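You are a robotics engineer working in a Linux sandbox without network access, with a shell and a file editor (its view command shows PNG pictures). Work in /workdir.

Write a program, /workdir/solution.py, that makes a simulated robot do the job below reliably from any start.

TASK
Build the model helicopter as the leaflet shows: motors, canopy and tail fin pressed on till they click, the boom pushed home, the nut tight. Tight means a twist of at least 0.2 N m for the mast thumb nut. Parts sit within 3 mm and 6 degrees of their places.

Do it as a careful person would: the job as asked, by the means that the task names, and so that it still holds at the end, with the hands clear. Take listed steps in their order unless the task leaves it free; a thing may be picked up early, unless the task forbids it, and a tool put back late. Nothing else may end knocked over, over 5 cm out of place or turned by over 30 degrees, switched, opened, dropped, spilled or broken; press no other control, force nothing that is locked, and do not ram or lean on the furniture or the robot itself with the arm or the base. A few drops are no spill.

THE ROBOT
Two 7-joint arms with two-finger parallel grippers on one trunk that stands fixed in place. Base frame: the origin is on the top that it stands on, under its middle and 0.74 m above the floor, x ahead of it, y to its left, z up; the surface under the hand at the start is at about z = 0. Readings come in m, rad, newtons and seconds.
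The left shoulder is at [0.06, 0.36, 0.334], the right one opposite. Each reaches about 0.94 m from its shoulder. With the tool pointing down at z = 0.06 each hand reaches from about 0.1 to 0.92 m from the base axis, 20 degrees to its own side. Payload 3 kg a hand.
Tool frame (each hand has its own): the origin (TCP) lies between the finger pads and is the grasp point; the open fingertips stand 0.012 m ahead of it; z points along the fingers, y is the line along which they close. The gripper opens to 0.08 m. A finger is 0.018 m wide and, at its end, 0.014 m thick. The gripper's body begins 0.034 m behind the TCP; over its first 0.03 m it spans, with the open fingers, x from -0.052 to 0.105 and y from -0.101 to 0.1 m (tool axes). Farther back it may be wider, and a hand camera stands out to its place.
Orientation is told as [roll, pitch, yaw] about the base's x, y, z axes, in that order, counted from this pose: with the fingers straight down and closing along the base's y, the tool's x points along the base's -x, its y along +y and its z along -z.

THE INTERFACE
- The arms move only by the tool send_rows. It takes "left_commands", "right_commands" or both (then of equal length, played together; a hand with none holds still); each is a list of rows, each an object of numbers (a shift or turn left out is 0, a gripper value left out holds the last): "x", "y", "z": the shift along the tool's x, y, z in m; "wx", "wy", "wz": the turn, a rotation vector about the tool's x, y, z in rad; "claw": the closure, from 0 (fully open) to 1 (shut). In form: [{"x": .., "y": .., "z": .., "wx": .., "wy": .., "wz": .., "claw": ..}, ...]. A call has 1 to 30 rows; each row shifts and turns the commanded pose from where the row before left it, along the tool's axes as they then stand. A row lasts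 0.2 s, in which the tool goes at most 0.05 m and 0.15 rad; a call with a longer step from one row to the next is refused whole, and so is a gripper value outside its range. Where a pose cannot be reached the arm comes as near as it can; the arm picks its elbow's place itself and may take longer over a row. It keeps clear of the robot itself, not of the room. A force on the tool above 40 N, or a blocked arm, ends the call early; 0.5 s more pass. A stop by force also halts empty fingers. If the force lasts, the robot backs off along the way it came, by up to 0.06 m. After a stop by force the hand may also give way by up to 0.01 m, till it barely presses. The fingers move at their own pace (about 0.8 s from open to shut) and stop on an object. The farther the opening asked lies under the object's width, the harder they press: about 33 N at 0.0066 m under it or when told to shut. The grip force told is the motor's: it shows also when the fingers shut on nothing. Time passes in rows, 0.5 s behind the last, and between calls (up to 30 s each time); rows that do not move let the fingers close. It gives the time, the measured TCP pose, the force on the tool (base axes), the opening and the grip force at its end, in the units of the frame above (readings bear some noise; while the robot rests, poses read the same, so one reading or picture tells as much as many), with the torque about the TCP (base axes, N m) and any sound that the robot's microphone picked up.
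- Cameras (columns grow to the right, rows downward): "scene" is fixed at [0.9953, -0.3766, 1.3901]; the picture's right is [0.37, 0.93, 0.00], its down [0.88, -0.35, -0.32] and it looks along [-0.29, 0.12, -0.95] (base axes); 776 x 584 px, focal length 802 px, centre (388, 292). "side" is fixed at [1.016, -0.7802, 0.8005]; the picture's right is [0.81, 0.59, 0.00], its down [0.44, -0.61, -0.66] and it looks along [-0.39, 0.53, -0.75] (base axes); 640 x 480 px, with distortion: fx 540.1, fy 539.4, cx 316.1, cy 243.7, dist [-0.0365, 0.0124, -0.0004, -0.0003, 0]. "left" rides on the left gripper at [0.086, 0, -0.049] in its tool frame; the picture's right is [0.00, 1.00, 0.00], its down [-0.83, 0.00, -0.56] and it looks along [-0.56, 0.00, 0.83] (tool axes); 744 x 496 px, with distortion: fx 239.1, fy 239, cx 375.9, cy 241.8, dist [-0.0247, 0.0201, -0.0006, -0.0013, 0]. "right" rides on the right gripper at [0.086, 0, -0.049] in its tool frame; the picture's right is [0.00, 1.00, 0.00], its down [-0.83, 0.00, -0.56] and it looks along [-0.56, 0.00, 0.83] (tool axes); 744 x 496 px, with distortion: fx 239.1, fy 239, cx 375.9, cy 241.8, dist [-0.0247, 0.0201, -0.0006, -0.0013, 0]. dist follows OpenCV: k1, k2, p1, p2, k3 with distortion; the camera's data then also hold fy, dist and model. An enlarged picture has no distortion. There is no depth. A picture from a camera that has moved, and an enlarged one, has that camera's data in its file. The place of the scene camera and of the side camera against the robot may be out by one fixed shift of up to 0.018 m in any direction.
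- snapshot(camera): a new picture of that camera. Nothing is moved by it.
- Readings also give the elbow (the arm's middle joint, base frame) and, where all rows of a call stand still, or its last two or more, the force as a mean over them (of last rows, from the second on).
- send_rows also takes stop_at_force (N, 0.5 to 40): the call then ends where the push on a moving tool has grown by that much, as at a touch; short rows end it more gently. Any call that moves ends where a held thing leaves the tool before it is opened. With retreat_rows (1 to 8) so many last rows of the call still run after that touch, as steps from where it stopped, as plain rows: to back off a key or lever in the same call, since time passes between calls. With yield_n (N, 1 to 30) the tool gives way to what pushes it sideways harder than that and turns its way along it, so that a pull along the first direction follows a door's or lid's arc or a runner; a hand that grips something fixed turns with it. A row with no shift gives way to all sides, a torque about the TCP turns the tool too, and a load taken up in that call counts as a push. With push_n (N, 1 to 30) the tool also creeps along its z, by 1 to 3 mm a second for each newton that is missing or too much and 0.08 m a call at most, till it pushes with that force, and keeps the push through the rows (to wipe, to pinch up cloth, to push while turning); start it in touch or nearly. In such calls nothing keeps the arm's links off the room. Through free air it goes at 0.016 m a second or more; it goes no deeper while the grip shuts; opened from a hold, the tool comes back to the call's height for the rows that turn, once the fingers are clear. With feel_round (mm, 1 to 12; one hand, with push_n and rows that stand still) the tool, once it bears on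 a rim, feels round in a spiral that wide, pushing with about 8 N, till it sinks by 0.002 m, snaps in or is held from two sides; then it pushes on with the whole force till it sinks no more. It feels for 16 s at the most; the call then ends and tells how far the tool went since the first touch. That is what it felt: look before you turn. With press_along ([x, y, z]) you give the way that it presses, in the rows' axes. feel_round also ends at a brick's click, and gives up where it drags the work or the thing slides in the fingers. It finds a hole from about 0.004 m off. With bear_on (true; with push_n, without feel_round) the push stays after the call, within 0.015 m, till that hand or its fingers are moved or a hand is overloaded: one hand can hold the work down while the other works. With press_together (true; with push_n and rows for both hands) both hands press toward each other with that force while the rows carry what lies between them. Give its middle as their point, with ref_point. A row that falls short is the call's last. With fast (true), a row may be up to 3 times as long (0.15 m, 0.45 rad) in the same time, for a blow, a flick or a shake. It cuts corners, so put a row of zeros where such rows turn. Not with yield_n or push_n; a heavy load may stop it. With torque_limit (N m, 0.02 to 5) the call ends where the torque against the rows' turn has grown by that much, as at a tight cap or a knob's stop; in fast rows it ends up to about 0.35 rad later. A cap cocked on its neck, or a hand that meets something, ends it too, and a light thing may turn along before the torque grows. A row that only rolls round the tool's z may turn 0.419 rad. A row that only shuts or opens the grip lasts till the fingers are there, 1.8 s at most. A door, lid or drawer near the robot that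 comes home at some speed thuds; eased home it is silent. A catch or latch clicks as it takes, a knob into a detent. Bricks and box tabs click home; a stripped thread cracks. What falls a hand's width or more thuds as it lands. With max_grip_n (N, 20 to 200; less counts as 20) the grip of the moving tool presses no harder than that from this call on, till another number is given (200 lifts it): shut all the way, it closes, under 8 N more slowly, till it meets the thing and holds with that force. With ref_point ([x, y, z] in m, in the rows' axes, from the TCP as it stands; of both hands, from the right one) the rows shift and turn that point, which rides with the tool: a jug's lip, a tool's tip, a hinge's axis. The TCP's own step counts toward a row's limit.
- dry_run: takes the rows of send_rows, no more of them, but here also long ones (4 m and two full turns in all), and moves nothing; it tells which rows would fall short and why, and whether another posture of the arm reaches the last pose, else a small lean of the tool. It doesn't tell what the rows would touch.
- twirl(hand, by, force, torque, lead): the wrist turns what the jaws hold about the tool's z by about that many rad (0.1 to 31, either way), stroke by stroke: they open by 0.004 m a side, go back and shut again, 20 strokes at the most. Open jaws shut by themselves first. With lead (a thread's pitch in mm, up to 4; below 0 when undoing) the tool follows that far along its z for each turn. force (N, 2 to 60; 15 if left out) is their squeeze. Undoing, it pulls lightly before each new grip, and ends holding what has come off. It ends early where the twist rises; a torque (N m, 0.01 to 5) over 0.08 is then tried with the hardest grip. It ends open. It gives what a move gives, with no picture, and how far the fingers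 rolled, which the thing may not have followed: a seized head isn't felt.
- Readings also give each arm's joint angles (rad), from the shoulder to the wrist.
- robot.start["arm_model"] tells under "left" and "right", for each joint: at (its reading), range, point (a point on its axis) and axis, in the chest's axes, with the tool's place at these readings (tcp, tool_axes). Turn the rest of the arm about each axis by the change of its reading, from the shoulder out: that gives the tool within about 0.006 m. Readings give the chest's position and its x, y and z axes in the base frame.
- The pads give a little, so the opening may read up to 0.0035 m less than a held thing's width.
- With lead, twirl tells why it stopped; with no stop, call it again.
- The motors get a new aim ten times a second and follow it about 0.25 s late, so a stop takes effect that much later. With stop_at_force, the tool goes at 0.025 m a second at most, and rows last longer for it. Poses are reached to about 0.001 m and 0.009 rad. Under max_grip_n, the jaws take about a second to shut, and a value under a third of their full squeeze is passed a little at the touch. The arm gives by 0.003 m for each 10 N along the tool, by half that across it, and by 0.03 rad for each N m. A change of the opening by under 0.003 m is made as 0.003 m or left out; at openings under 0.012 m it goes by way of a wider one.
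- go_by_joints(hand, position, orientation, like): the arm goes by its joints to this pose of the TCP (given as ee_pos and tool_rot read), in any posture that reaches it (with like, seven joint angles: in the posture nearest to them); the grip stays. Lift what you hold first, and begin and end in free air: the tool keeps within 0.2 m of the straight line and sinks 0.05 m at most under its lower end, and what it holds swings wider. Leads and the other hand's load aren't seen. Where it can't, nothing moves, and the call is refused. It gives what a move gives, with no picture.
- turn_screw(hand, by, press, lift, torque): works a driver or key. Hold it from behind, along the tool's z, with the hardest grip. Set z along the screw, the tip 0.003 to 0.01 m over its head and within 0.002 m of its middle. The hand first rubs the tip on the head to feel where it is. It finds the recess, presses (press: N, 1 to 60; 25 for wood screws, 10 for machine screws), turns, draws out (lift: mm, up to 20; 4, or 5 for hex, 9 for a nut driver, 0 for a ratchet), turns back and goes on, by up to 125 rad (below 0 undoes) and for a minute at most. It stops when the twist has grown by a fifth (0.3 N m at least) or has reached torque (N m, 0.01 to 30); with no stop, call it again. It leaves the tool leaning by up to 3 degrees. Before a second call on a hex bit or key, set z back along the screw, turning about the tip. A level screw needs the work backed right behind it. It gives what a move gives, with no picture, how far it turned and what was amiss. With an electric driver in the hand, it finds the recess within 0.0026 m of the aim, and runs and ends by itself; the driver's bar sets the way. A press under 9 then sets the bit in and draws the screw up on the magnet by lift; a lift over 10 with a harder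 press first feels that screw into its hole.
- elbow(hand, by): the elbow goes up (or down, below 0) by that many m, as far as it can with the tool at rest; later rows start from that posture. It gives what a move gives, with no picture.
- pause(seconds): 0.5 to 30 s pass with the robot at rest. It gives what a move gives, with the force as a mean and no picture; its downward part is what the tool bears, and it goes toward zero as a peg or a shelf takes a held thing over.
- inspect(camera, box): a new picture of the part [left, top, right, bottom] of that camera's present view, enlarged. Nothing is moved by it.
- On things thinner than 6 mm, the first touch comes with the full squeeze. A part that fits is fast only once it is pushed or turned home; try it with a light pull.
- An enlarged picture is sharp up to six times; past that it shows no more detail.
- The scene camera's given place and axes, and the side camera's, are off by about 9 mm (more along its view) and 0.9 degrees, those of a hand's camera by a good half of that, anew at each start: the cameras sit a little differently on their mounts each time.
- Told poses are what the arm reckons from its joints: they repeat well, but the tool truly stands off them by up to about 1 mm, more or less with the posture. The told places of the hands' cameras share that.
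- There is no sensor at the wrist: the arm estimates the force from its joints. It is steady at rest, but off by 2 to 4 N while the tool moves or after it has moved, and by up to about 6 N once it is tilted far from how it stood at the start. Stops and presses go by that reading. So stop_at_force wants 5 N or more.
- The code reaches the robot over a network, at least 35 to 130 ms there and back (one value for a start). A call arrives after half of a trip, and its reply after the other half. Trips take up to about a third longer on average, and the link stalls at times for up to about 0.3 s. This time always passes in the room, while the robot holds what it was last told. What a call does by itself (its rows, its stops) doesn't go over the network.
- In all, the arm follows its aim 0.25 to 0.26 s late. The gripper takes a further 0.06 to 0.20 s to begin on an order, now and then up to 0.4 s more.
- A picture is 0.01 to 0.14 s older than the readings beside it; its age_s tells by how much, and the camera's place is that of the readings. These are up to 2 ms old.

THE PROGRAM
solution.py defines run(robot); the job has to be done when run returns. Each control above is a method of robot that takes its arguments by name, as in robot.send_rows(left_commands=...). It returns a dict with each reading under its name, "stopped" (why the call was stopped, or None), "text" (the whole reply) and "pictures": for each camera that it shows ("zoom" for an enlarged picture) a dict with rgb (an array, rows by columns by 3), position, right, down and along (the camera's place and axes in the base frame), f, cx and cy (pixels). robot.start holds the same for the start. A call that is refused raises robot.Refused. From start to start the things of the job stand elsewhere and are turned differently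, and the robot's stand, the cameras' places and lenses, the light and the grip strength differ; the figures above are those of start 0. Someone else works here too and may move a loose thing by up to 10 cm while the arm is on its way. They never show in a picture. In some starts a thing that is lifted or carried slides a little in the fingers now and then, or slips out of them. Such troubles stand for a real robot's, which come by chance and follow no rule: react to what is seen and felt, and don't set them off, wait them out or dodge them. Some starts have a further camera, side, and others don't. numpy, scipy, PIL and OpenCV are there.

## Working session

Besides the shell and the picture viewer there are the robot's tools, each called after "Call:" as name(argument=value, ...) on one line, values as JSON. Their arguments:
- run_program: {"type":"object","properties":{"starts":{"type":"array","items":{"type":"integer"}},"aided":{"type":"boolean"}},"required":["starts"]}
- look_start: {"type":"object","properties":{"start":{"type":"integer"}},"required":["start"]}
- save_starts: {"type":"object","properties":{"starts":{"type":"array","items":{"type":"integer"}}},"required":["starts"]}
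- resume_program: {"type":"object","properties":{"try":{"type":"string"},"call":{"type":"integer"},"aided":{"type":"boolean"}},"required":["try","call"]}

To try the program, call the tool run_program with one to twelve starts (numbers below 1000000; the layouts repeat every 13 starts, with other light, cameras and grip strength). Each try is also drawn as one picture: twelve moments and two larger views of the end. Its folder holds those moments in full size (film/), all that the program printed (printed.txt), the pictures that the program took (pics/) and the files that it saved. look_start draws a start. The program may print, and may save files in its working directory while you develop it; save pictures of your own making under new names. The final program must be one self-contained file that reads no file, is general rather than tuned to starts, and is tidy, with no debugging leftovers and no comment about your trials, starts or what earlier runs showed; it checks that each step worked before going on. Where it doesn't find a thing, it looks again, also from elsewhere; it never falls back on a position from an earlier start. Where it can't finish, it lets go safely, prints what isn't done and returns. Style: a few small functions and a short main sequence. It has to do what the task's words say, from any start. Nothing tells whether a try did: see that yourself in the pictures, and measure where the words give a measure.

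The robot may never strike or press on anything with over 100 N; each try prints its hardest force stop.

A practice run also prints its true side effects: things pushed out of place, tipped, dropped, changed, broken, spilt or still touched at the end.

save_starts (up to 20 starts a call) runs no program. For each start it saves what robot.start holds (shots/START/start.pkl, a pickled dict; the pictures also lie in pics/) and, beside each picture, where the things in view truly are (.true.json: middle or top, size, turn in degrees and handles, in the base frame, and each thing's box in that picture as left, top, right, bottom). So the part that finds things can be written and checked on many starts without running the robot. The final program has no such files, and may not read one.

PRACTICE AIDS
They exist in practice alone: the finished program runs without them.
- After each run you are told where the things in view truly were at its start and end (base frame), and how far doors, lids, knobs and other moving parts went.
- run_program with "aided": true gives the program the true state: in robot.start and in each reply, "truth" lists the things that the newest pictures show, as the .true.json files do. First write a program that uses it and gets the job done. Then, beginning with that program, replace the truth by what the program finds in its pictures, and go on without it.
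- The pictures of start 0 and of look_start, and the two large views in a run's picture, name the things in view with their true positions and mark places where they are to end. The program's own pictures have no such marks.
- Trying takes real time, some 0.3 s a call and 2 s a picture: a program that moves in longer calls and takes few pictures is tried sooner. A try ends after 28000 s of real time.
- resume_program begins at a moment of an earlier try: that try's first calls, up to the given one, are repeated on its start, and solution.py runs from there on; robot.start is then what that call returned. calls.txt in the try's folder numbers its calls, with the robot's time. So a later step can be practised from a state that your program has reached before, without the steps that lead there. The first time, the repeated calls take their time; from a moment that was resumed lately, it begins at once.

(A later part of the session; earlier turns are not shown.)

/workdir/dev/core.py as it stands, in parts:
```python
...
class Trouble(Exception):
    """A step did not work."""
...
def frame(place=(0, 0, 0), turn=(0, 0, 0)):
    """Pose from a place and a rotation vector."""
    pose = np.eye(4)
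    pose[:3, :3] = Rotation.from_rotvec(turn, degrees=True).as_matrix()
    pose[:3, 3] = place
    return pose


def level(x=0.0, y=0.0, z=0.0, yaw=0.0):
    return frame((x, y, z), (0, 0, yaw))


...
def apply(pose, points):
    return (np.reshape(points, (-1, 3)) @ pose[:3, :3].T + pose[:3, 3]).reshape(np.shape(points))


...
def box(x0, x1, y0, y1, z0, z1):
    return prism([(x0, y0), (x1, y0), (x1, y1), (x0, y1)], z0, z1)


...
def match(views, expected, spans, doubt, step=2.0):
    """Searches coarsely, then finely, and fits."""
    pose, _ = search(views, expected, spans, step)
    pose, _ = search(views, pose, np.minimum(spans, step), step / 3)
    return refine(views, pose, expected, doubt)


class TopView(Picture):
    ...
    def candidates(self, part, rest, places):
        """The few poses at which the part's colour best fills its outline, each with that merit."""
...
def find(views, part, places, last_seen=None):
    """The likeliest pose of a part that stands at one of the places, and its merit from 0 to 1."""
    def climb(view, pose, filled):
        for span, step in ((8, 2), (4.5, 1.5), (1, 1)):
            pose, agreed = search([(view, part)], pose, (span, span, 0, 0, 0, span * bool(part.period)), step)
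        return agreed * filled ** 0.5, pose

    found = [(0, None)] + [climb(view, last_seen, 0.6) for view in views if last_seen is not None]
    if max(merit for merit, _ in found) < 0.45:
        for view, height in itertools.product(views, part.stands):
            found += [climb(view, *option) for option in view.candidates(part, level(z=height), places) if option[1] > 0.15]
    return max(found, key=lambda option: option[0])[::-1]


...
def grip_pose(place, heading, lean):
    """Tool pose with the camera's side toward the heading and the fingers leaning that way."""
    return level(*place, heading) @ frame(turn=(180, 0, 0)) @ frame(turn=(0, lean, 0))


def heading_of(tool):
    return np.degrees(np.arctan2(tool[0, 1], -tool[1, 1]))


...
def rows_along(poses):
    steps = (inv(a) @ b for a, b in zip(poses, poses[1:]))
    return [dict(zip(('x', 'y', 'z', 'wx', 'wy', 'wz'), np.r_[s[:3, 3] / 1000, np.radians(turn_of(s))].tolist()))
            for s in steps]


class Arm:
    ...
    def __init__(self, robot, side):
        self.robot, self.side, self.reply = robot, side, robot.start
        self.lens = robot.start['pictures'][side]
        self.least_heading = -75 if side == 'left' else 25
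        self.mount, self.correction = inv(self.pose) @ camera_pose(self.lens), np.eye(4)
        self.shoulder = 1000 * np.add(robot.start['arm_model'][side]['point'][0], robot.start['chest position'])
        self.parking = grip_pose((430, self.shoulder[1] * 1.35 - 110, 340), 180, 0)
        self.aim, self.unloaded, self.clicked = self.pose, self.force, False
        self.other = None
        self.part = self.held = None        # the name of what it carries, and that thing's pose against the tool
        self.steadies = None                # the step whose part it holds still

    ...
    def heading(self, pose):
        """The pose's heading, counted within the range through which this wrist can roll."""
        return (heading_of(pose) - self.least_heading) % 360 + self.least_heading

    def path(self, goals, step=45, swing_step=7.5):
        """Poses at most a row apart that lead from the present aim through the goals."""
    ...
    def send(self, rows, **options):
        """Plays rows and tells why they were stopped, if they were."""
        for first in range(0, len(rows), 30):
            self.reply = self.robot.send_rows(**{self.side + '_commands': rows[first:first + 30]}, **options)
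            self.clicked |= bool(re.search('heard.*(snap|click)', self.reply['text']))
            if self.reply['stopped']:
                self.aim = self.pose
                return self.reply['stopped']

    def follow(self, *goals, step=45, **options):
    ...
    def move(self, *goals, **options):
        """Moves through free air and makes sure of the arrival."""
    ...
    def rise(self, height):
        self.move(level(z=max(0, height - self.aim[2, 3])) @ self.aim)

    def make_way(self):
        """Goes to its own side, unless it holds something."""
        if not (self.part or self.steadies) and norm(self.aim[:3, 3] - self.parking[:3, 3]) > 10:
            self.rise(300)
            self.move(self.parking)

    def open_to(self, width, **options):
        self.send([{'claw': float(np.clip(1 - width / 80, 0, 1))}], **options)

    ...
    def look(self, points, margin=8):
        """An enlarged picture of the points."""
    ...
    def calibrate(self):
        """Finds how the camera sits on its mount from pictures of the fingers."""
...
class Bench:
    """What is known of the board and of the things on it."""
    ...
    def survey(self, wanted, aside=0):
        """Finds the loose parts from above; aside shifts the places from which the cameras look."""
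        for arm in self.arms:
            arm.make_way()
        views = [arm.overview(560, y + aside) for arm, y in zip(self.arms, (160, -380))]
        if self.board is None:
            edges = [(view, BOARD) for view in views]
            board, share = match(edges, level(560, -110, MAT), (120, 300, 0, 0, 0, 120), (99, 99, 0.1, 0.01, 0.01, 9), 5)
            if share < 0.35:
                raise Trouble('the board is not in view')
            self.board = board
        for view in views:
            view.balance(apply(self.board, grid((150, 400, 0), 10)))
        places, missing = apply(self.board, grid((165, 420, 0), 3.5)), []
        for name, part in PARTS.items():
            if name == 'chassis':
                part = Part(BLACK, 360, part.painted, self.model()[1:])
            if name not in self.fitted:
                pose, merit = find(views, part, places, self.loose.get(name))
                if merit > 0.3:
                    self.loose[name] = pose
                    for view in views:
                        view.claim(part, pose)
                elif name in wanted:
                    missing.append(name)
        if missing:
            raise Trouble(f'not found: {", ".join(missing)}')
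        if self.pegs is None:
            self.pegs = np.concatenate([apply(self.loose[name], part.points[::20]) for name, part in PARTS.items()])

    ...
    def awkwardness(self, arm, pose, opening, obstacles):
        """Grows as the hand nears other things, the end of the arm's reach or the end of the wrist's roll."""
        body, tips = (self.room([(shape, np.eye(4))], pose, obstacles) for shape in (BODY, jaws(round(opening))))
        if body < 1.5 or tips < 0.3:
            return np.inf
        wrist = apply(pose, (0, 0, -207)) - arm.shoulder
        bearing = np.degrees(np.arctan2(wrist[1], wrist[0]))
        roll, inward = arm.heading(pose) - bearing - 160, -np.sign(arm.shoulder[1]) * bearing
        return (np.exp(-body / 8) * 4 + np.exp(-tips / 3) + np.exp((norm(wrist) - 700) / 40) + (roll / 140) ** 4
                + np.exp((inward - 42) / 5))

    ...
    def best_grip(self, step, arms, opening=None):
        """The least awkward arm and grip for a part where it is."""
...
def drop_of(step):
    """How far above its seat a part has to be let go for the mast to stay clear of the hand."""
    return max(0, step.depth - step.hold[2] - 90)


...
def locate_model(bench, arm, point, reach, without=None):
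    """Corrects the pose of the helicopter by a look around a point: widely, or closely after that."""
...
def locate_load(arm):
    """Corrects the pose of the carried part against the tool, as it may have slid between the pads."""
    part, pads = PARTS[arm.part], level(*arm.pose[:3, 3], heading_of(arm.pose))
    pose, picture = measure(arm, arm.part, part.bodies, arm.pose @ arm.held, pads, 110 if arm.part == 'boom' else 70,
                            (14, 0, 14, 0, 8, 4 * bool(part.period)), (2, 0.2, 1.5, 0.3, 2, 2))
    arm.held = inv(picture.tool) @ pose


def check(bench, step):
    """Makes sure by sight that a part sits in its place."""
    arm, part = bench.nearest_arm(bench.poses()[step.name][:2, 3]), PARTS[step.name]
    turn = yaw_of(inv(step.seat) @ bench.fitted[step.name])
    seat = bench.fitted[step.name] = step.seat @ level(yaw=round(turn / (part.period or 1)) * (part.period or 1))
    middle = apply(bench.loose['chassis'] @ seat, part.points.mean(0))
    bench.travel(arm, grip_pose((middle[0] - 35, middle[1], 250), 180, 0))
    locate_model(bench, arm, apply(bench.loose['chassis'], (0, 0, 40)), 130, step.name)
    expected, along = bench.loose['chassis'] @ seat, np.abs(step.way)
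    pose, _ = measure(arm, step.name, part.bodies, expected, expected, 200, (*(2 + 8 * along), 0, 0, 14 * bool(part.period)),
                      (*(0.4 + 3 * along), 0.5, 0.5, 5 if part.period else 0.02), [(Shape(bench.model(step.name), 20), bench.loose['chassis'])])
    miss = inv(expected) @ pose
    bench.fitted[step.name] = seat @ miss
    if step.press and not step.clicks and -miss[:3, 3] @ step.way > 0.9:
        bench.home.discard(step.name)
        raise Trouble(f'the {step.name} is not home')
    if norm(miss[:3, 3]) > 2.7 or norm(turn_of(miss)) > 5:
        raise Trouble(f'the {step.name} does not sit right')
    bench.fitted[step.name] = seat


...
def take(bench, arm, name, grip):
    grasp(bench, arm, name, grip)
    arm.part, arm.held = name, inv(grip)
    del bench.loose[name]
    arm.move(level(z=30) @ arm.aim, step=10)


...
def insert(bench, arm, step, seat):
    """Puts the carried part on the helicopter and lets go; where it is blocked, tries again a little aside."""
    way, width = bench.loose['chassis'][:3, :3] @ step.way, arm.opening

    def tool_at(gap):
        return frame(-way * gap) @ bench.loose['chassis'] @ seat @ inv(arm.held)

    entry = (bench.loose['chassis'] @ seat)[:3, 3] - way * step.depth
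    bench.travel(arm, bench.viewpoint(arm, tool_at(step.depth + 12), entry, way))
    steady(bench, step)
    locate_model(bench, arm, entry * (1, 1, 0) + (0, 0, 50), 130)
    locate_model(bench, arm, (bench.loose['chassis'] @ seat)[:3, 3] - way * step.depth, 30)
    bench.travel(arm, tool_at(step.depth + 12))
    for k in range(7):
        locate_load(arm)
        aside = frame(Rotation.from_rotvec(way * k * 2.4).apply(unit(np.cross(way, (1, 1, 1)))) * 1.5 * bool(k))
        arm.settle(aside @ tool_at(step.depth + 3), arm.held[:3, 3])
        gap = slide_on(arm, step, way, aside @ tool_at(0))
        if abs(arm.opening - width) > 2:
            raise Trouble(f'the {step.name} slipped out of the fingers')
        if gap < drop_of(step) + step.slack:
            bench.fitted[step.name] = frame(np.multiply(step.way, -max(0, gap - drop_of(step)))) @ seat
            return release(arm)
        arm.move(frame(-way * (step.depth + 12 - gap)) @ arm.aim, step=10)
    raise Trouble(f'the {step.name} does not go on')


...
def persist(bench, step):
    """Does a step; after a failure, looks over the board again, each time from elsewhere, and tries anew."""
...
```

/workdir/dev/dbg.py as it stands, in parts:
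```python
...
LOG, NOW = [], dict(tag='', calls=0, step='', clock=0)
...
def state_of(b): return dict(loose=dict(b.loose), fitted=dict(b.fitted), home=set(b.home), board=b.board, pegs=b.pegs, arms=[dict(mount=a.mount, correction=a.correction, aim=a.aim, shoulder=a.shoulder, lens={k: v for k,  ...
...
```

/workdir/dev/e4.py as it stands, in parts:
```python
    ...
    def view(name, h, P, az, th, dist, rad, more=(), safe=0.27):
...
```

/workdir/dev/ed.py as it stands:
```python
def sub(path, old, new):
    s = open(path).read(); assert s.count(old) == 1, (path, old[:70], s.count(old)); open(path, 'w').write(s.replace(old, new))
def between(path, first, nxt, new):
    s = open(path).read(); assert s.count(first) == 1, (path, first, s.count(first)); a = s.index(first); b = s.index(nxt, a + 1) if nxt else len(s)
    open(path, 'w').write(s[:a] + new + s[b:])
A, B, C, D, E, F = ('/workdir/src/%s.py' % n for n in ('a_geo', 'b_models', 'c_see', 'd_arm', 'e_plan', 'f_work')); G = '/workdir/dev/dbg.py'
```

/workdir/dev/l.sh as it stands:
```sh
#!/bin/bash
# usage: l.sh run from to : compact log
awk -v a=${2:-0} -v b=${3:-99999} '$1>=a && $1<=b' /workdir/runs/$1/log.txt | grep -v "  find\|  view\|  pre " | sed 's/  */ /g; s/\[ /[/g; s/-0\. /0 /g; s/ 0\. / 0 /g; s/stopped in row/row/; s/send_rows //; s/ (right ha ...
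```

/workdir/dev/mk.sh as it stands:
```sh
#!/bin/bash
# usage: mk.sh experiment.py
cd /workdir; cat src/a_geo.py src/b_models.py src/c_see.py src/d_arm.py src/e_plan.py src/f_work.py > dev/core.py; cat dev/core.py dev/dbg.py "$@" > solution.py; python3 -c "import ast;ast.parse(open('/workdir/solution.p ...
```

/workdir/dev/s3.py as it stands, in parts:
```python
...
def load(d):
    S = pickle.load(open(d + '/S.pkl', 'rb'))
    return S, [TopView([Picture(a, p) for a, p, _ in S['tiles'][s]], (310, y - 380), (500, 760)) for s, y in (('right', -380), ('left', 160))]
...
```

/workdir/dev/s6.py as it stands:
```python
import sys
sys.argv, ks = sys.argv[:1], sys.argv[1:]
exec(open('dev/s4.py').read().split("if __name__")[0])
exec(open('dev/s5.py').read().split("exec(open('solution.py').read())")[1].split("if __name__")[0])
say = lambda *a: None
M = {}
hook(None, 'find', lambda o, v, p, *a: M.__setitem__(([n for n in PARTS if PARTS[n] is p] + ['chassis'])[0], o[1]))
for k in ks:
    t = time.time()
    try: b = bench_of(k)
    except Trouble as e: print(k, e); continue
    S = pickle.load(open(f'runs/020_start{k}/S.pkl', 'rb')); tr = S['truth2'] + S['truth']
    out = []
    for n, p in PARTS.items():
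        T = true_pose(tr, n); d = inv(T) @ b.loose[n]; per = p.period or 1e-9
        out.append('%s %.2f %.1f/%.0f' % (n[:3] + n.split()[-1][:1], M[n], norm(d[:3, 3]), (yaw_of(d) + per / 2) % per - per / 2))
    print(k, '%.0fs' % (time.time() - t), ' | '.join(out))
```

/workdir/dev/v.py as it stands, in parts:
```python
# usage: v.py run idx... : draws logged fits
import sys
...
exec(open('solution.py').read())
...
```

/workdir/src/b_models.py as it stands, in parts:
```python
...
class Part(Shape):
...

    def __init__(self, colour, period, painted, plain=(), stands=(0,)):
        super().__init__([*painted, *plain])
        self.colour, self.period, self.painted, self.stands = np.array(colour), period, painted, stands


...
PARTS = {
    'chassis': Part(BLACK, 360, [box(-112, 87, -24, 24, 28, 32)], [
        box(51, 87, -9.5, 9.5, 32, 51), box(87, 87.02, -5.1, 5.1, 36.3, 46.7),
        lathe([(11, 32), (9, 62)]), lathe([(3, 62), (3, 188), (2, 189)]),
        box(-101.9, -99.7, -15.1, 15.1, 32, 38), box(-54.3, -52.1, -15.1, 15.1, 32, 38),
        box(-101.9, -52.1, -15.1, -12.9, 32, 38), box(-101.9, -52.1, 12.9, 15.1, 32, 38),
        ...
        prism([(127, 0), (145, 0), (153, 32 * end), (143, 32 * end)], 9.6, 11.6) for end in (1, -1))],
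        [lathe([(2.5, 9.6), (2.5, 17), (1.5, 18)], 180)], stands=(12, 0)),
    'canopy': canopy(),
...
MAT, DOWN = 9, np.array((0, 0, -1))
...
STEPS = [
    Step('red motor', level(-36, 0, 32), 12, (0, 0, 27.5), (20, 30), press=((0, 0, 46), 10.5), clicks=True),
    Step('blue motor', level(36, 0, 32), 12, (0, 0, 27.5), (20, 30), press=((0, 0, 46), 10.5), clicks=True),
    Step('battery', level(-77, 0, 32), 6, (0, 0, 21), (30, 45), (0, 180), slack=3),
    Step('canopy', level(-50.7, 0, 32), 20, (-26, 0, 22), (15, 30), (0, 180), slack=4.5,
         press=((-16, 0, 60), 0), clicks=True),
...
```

```bash
cd /workdir && cat > dev/t4.py <<'E'
import sys, glob, pickle; sys.path.insert(0,'dev')
from core import *
np.set_printoptions(suppress=True, precision=2, linewidth=170)
st=pickle.load(open('shots/0/start.pkl','rb'))
print(np.degrees(st['arm_model']['left']['range']).round().tolist())
for side,sh in (('left',(60,360,334)),('right',(60,-360,334))):
    R=[]
    for f in glob.glob('runs/024*/joints.pkl'):
        for c,s,p,r,j,e,l in pickle.load(open(f,'rb')):
            if s!=side: continue
            T=frame(1000*np.array(p)); T[:3,:3]=Rotation.from_euler('xyz',r).as_matrix()*(-1,1,-1)
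            w=apply(T,(0,0,-207))-sh; b=np.degrees(np.arctan2(w[1],w[0]))
            R.append(((heading_of(T)-b+20)%360-180,np.degrees(j[6]),b,np.degrees(np.arccos(-T[2,2].clip(-1,1)))))
    R=np.array(R)
    for lo in range(-180,180,30):
        m=(R[:,0]>=lo)&(R[:,0]<lo+30)
        if m.any(): print(side,lo,m.sum(),'j7+roll',np.percentile(R[m,1]+R[m,0],[0,50,100]),'j7',np.percentile(R[m,1],[0,100]))
E
python3 dev/t4.py; dev/l.sh 024_start8 200 300 150 | head -40
```

```text
[[-164.0, 164.0], [-99.0, 99.0], [-164.0, 164.0], [6.0, 174.0], [-164.0, 164.0], [-33.0, 179.0], [-209.0, 119.0]]
left -90 14 j7+roll [ 1.4   6.12 11.53] j7 [90.99 96.6 ]
left -60 230 j7+roll [-122.33  -83.6   -65.3 ] j7 [-72.19 -34.89]
left -30 40 j7+roll [-80.63 -70.16 -54.84] j7 [-51.11 -24.98]
left 0 100 j7+roll [ 2.23 14.71 29.26] j7 [-14.73  11.8 ]
left 30 126 j7+roll [44.59 65.39 93.81] j7 [11.57 38.1 ]
left 60 16 j7+roll [117.63 118.   119.99] j7 [43.2  45.32]
left 90 27 j7+roll [145.8  169.8  185.82] j7 [36.38 66.92]
left 120 55 j7+roll [162.3  215.06 238.11] j7 [38.79 97.17]
right -150 20 j7+roll [-37.3  -27.01 -23.74] j7 [ 83.19 100.21]
right -120 7 j7+roll [-1.74 -0.55  1.04] j7 [107.49 110.58]
right -90 413 j7+roll [-29.31 -19.7   13.1 ] j7 [36.61 85.2 ]
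right -60 377 j7+roll [-21.25  -4.49  14.36] j7 [32.49 69.79]
right -30 172 j7+roll [ 2.78 10.48 37.95] j7 [18.22 53.23]
right 0 226 j7+roll [-1.44 21.11 57.93] j7 [-9.8  52.88]
right 30 182 j7+roll [13.29 24.26 64.94] j7 [-39.48  12.38]
right 60 1 j7+roll [37.95 37.95 37.95] j7 [-35.58 -35.58]
right 90 9 j7+roll [34.05 47.48 48.32] j7 [-63.71 -49.39]
 201 293s grip canopy right head 90 lean 35
 204 296s fit 32 model:approach canopy sh 0.75 d [-0.15 0.07 0.11 0 0 -0.2 ] at [573.3 -91. 103.34]
 219 310s right {} [572.9 -91.1 98.3] F [-2.0, 4.5, 24.2] open 0.0 ['heard: snap']
 219 310s bear 33 right [572.9 -91.1 98.3] F [-1.1 4.2 23.2] aim [-2.51 -1.19 -9.74] True
 222 315s fit 33 model:check canopy sh 0.75 d [-0.65 -0.86 -0.33 0 0. -0.12] at [573.04 -25.16 49.87]
 223 315s fit 34 check:fit canopy sh 0.84 d [-0.24 0.29 0.86 0.09 0 -0.16] at [572.32 -76.1 42.72]
 223 315s TRUTH ([0.573, -0.118, 0.063], 89.0, 0, [0.041, 0.084]) ([0.574, -0.036, 0.104], 89.0, 0, [0.009, 0.198])
 223 315s ===== white gear
 226 322s plan ('left head 120 lean 42', 'left head 255 lean 42')
 229 327s fit 35 part:approach white gear sh 0.67 d [1.8 -0.94 0.21 0 0. -0.47] at [521.46 381.3 28.81]
 233 332s held white gear 17.0 of 18.0 32.9
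 236 338s fit 36 model:insert white gear sh 0.85 d [0.33 0.43 0.34 0 0 -0.04] at [573.44 -24.74 50.34]
 237 338s fit 37 model:insert white gear sh 0.88 d [-0.18 0.72 0 0. 0 0 ] at [573.26 -24.02 199.21]
 239 340s fit 38 load:insert white gear sh 0.43 d [-1.96 -0.22 -4.27 -0.04 3.29 -0.05] at [573.22 -22.06 227.03]
 242 345s left {'stop_at_force': 9} [572.3 -24.6 206. ] F [0.6, -0.5, 0.1] open 0.017 ['row 4: force']
 242 345s GAP 92.7 lateral [-0.14 0.27 109.97] F [0.6, -0.5, 0.1]
 244 346s fit 39 load:insert white gear sh 0.33 d [-0.18 -0.25 -0.68 -0.14 1.74 0.35] at [572.21 -24.96 235.02]
 247 351s left {'stop_at_force': 9} [570.7 -24.6 218.1] F [0.1, -1.8, -1.1] open 0.017 ['row 3: force']
 247 351s GAP 104.4 lateral [0.34 -0.58 121.74] F [0.1, -1.8, -1.1]
 249 352s fit 40 load:insert white gear sh 0.28 d [-0.54 -0.11 -0.77 -0.09 2.64 -0.06] at [570.74 -24.05 234.93]
 252 361s GAP -0.7 lateral [0 -1.04 16.6 ] F [0.0, -2.0, -0.4]
 258 374s fit 41 model:check white gear sh 0.73 d [-2.04 -1.09 -0.15 0 0 1.29] at [571.15 -25.1 50.06]
 259 374s fit 42 check:fit white gear sh 0.55 d [0.3 -0.23 -0.65 0.17 0.04 0 ] at [571.11 -24.73 71.41]
 259 374s TRUTH ([0.572, -0.025, 0.078], -135.0, 0, [0.072, 0.085]) ([0.572, -0.036, 0.104], 91.0, 0, [0.009, 0.198])
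 259 374s ===== grey gear
 262 382s plan ('left head 285 lean 42', 'left head 241 lean 42')
 265 387s fit 43 part:approach grey gear sh 0.67 d [0.17 -0.14 0.14 0 0 1.14] at [623.33 381.84 28.74]
 269 392s held grey gear 16.8 of 18.0 32.8
 272 399s TROUBLE the left arm did not get where it should (out of reach)
 273 400s spot [544.53 219.95 8.9 ] -90.14893152959435
 274 404s TROUBLE the left arm did not get where it should (out of reach)
 275 405s spot [544.53 219.95 8.9 ] -90.14893152959435
 276 409s TROUBLE the left arm did not get where it should (out of reach)
 277 410s spot [544.53 219.95 8.9 ] -90.14893152959435
 278 414s TROUBLE the left arm did not get where it should (out of reach)
 279 415s spot [544.53 219.95 8.9 ] -90.14893152959435
 280 419s TROUBLE the left arm did not get where it should (out of reach)
 281 420s spot [544.53 219.95 8.9 ] -90.14893152959435
 282 424s TROUBLE the left arm did not get where it should (out of reach)
 282 424s TROUBLE the left arm did not get where it should (out of reach)
```

```bash
cd /workdir && python3 - <<'E'
import pickle, numpy as np
st=pickle.load(open('shots/0/start.pkl','rb'))
print(np.degrees(st['arm_model']['right']['range']).round().tolist())
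E
grep -h "  plan\|  grip" runs/024*/log.txt | sed 's/.*s   //' | grep -o "\(left\|right\) head [-0-9]*" | awk '{print $1, int(($3+400)/30)*30-400}' | sort | uniq -c | sort -k2,2 -k3,3n | tr '\n' ';' | sed 's/  */ /g'; python3 dev/v.py 024_start8 38 39 40 42
```

```text
[[-164.0, 164.0], [-99.0, 99.0], [-164.0, 164.0], [6.0, 174.0], [-164.0, 164.0], [-33.0, 179.0], [-209.0, 119.0]]
 24 left 80; 1 left 110; 2 left 200; 5 left 230; 5 left 260; 5 right 50; 54 right 80; 20 right 110; 8 right 140; 7 right 170; 4 right 200; 5 right 230; 1 right 290;
```

View /workdir/m.png

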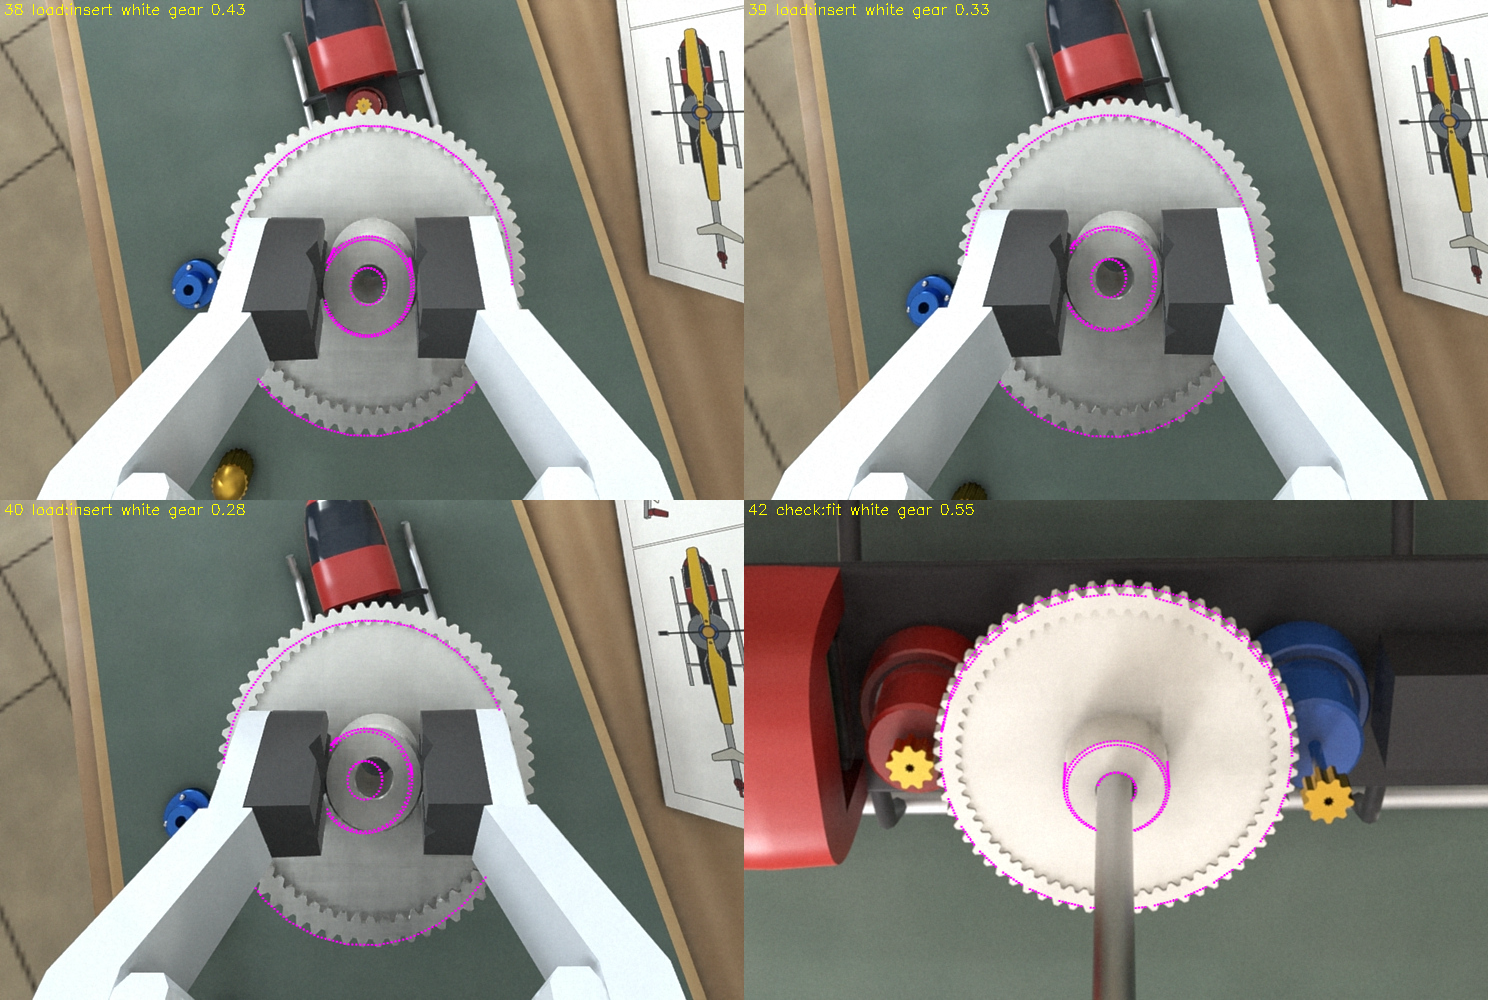

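```bash
cd /workdir && grep -h "load:" runs/02[1-4]*/log.txt | sed 's/.*load:[a-z_]* //; s/ at .*//; s/  */ /g; s/\[ /[/; s/ \]/]/' | python3 -c "
import sys,re,collections,numpy as np
np.set_printoptions(suppress=True,precision=1,linewidth=200)
D=collections.defaultdict(list)
for l in sys.stdin:
    m=re.match(r'(.*) sh (\S+) d \[(.*)\]',l); D[m[1]].append([float(m[2])*10]+[float(x) for x in m[3].split()])
for k,v in D.items():
    v=np.array(v); print(k,len(v),'med',np.median(v,0),'mad',np.median(abs(v-np.median(v,0)),0))
    for r in v:
        if abs(r[1:]-np.median(v,0)[1:]).max()>3: print('     ',r)
"
```

```text
red motor 12 med [ 7.9 -0.4  0.1 -0.2  0.   0.9 -0. ] mad [0.4 0.3 0.1 0.5 0.  0.2 0.1]
      [ 5.5  3.3  0.3 -2.   0.1  2.4 -0.1]
blue motor 9 med [ 8.  -0.3 -0.2 -0.4  0.1  0.7 -0. ] mad [0.1 0.2 0.1 0.2 0.1 0.2 0. ]
battery 18 med [ 7.1 -1.2 -0.1 -2.1 -0.   0.5 -0.1] mad [0.3 0.5 0.1 0.5 0.  0.7 0.2]
      [ 7.1  1.9 -0.1  1.8 -0.   0.8  0.2]
canopy 7 med [ 8.9  0.1 -0.1  1.2 -0.  -0.3  0.1] mad [0.1 0.4 0.1 0.1 0.1 0.1 0.1]
white gear 9 med [ 4.3 -0.3 -0.2 -0.7 -0.   1.6  0.1] mad [1.  0.7 0.1 0.3 0.  1.1 0.1]
      [ 5.7  0.5 -0.  -0.9 -0.  -3.9  0.1]
      [ 6.   0.4 -0.4  1.6 -0.1 -3.6  0.5]
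      [ 5.7  0.5 -0.2  1.8 -0.1 -4.5  0.3]
      [ 4.3 -2.  -0.2 -4.3 -0.   3.3 -0.1]
grey gear 6 med [ 5.5  0.1 -0.2  0.6 -0.  -0.5  0.1] mad [0.5 0.3 0.2 1.1 0.  1.1 0.1]
swash plate 6 med [ 7.  -0.2  0.1  0.1  0.  -0.  -0.1] mad [0.1 0.4 0.1 0.5 0.  0.3 0.5]
boom 5 med [ 8.2  0.5 -0.2  1.1 -0.   0.2  0.1] mad [0.3 0.2 0.2 1.  0.  0.3 0. ]
fin 5 med [ 7.6  0.1  0.   0.3 -0.   0.5  0.1] mad [0.8 0.4 0.1 0.5 0.  0.2 0.4]
black rotor 1 med [ 5.7  0.2 -0.2  0.  -0.   1.3  1. ] mad [0. 0. 0. 0. 0. 0. 0.]
sleeve 1 med [ 7.7  0.5 -0.2  1.1  0.1  0.2 -0. ] mad [0. 0. 0. 0. 0. 0. 0.]
yellow rotor 1 med [ 2.8 14.7  0.6 -1.2  0.  -1.5  2.3] mad [0. 0. 0. 0. 0. 0. 0.]
```

```bash
cd /workdir && cp -r src old/src_024 && cat > /tmp/e.py <<'E'
exec(open('/workdir/dev/ed.py').read())
# boom on its rests at first, on the mat when it is found elsewhere
sub(B, "plain=(), stands=(0,)):", "plain=(), rests=0):")
sub(B, "self.colour, self.period, self.painted, self.stands = np.array(colour), period, painted, stands",
       "self.colour, self.period, self.painted, self.rests = np.array(colour), period, painted, rests")
sub(B, "stands=(12, 0)),", "rests=12),")
sub(C, """        for view, height in itertools.product(views, part.stands):
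            found += [climb(view, *option) for option in view.candidates(part, level(z=height), places) if option[1] > 0.15]
""", """        for view in views:
            options = view.candidates(part, level(z=part.rests if last_seen is None else 0), places)
            found += [climb(view, *option) for option in options if option[1] > 0.15]
""")
# slip-out noticed on every move
sub(D, """        self.part = self.held = None        # the name of what it carries, and that thing's pose against the tool
""", """        self.part = self.held = self.width = None       # what it carries: name, pose against the tool, opening
""")
sub(D, """            if self.reply['stopped']:
                self.aim = self.pose
                return self.reply['stopped']
""", """            lost = self.part and abs(self.opening - self.width) > 2.5
            if self.reply['stopped'] or lost:
                self.aim = self.pose
                if lost:
                    self.width = self.opening
                    raise Trouble(f'the {self.part} slipped in the fingers')
                return self.reply['stopped']
""")
sub(E, "        if body < 1.5 or tips < 0.3:\n", "        if body < 1.5 or tips < 0.3 or abs(arm.heading(pose) - arm.least_heading - 180) > 165:\n")
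sub(F, "arm.part, arm.held = name, inv(grip)", "arm.part, arm.held, arm.width = name, inv(grip), arm.opening")
sub(F, """pads, 110 if arm.part == 'boom' else 70,
                            (14, 0, 14, 0, 8, 4 * bool(part.period)), (2, 0.2, 1.5, 0.3, 2, 2))""",
"""pads, 110 if part.period else 30,
                            (12, 0, 12, 0, 6 * bool(part.period), 4 * bool(part.period)), (2, 0.03, 1.5, 0.1, 2, 2))""")
sub(F, "    way, width = bench.loose['chassis'][:3, :3] @ step.way, arm.opening\n", "    way = bench.loose['chassis'][:3, :3] @ step.way\n")
sub(F, """        if abs(arm.opening - width) > 2:
            raise Trouble(f'the {step.name} slipped out of the fingers')
        if gap < drop_of(step) + step.slack:
""", """        if -3 < gap - drop_of(step) < step.slack:
""")
sub(F, "locate_model(bench, arm, apply(bench.loose['chassis'], (0, 0, 40)), 130, step.name)",
       "locate_model(bench, arm, apply(bench.loose['chassis'], (*seat[:2, 3], 40)), 130, step.name)")
E
python3 /tmp/e.py; cat > dev/y2.py <<'E'

import os
K = int(os.getcwd().split('start')[-1].split('_')[0].split('/')[0]) if 'start' in os.getcwd() else 0
_nominal = _run
def _tiles(b, tag):
    out = []
    for arm in b.arms: arm.make_way()
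    for arm, y in zip(b.arms, (160, -380)):
        for aside in (-60, 60):
            x, yy = 560, y + aside
            arm.rise(330); arm.move(grip_pose((x, yy, 330), 180, 15))
            corners = [(x + dx, yy + dy) for dx in (-250, 0) for dy in (-380, 0)]
            tiles = [arm.look(box(a, a + 250, c, c + 380, MAT, MAT)[0], 5) for a, c in corners]
            out.append((corners[0], [(dict(rgb=cv2.imencode('.png', t.rgb)[1], f=t.f, cx=t.centre[0], cy=t.centre[1]), t.pose) for t in tiles]))
        arm.make_way()
    pickle.dump(dict(views=out, truth=dict(NOW['truth']), state=state_of(b), dropped=list(DROPPED)), open(f'D{tag}.pkl', 'wb'))
DROPPED = []
def _run(robot):
    if K < 100: return _nominal(robot)
    rng = np.random.default_rng(K); b = Bench(robot)
    for arm in b.arms: arm.rise(330); arm.calibrate()
    stage = (0, 4, 7)[K % 3]
    b.survey(PARTS)
    for step in STEPS[:stage]:
        try: persist(b, step)
        except Trouble: stage = STEPS.index(step) + 1; break
    for k, step in enumerate(STEPS[stage:]):
        NOW['step'] = step.name
        try:
            plan = b.plan(step)
            arm, grip = plan[:2] if plan else b.best_grip(step._replace(leans=(0, 20, 40), headings=(0, 90, 180, 270)), b.arms)
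            take(b, arm, step.name, grip)
            goal = level(z=step.depth + 45 + 40 * (step.name == 'boom') - 32 * (step.name == 'boom')) @ b.loose['chassis'] @ (plan[2] if plan else step.seat) @ grip
            goal = level(z=max(0, 240 - goal[2, 3]) * (k % 2)) @ goal
            arm.other.make_way(); arm.rise(max(goal[2, 3], 140))
            poses = arm.path([level(z=arm.aim[2, 3] - goal[2, 3]) @ goal]); rows = rows_along(poses)
            n = int(len(rows) * rng.uniform(0.45, 1.0)); rows[min(n, len(rows) - 1)]['claw'] = 0.2
            rows, poses = rows[:n + 3], poses[:n + 4]
            arm.part = None; arm.aim = poses[-1]; arm.send(rows); arm.open_to(70); arm.aim = arm.pose; arm.rise(330)
            say('DROP', step.name, poses[min(n + 1, len(poses) - 1)][:3, 3]); DROPPED.append(step.name)
        except (Trouble, robot.Refused) as e:
            for arm in b.arms: arm.part = None; arm.aim = arm.pose; arm.open_to(70); arm.rise(330)
        if k % 3 == 2 or step is STEPS[-1]: _tiles(b, k)
E
dev/mk.sh dev/y2.py; python3 dev/s6.py 4 | cut -c1-400; grep -n "getcwd\|cwd" runs/023_start3/printed.txt | head -2; head -3 runs/023_start3/printed.txt | cut -c1-200
```

```text
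4 27s chac 0.63 0.6/0 | blar 0.55 0.8/0 | yelr 0.62 0.8/0 | boob 0.68 1.4/-0 | canc 0.58 0.2/-0 | whig 0.78 1.8/0 | greg 0.83 1.3/0 | balb 0.68 0.7/0 | batb 0.73 0.3/0 | swap 0.66 0.8/-0 | blum 0.65 1.1/0 | redm 0.60 1.2/0 | nutn 0.48 1.4/0 | finf 0.46 0.7/18 | sles 0.68 0.4/0
   1   77s 022_start3 51 red motor
   2   77s   grip red motor right head 135 lean 30
   3   79s       . right [ 558.5 -235.8  128.5] [-0.2, -1.0, -1.3]
```

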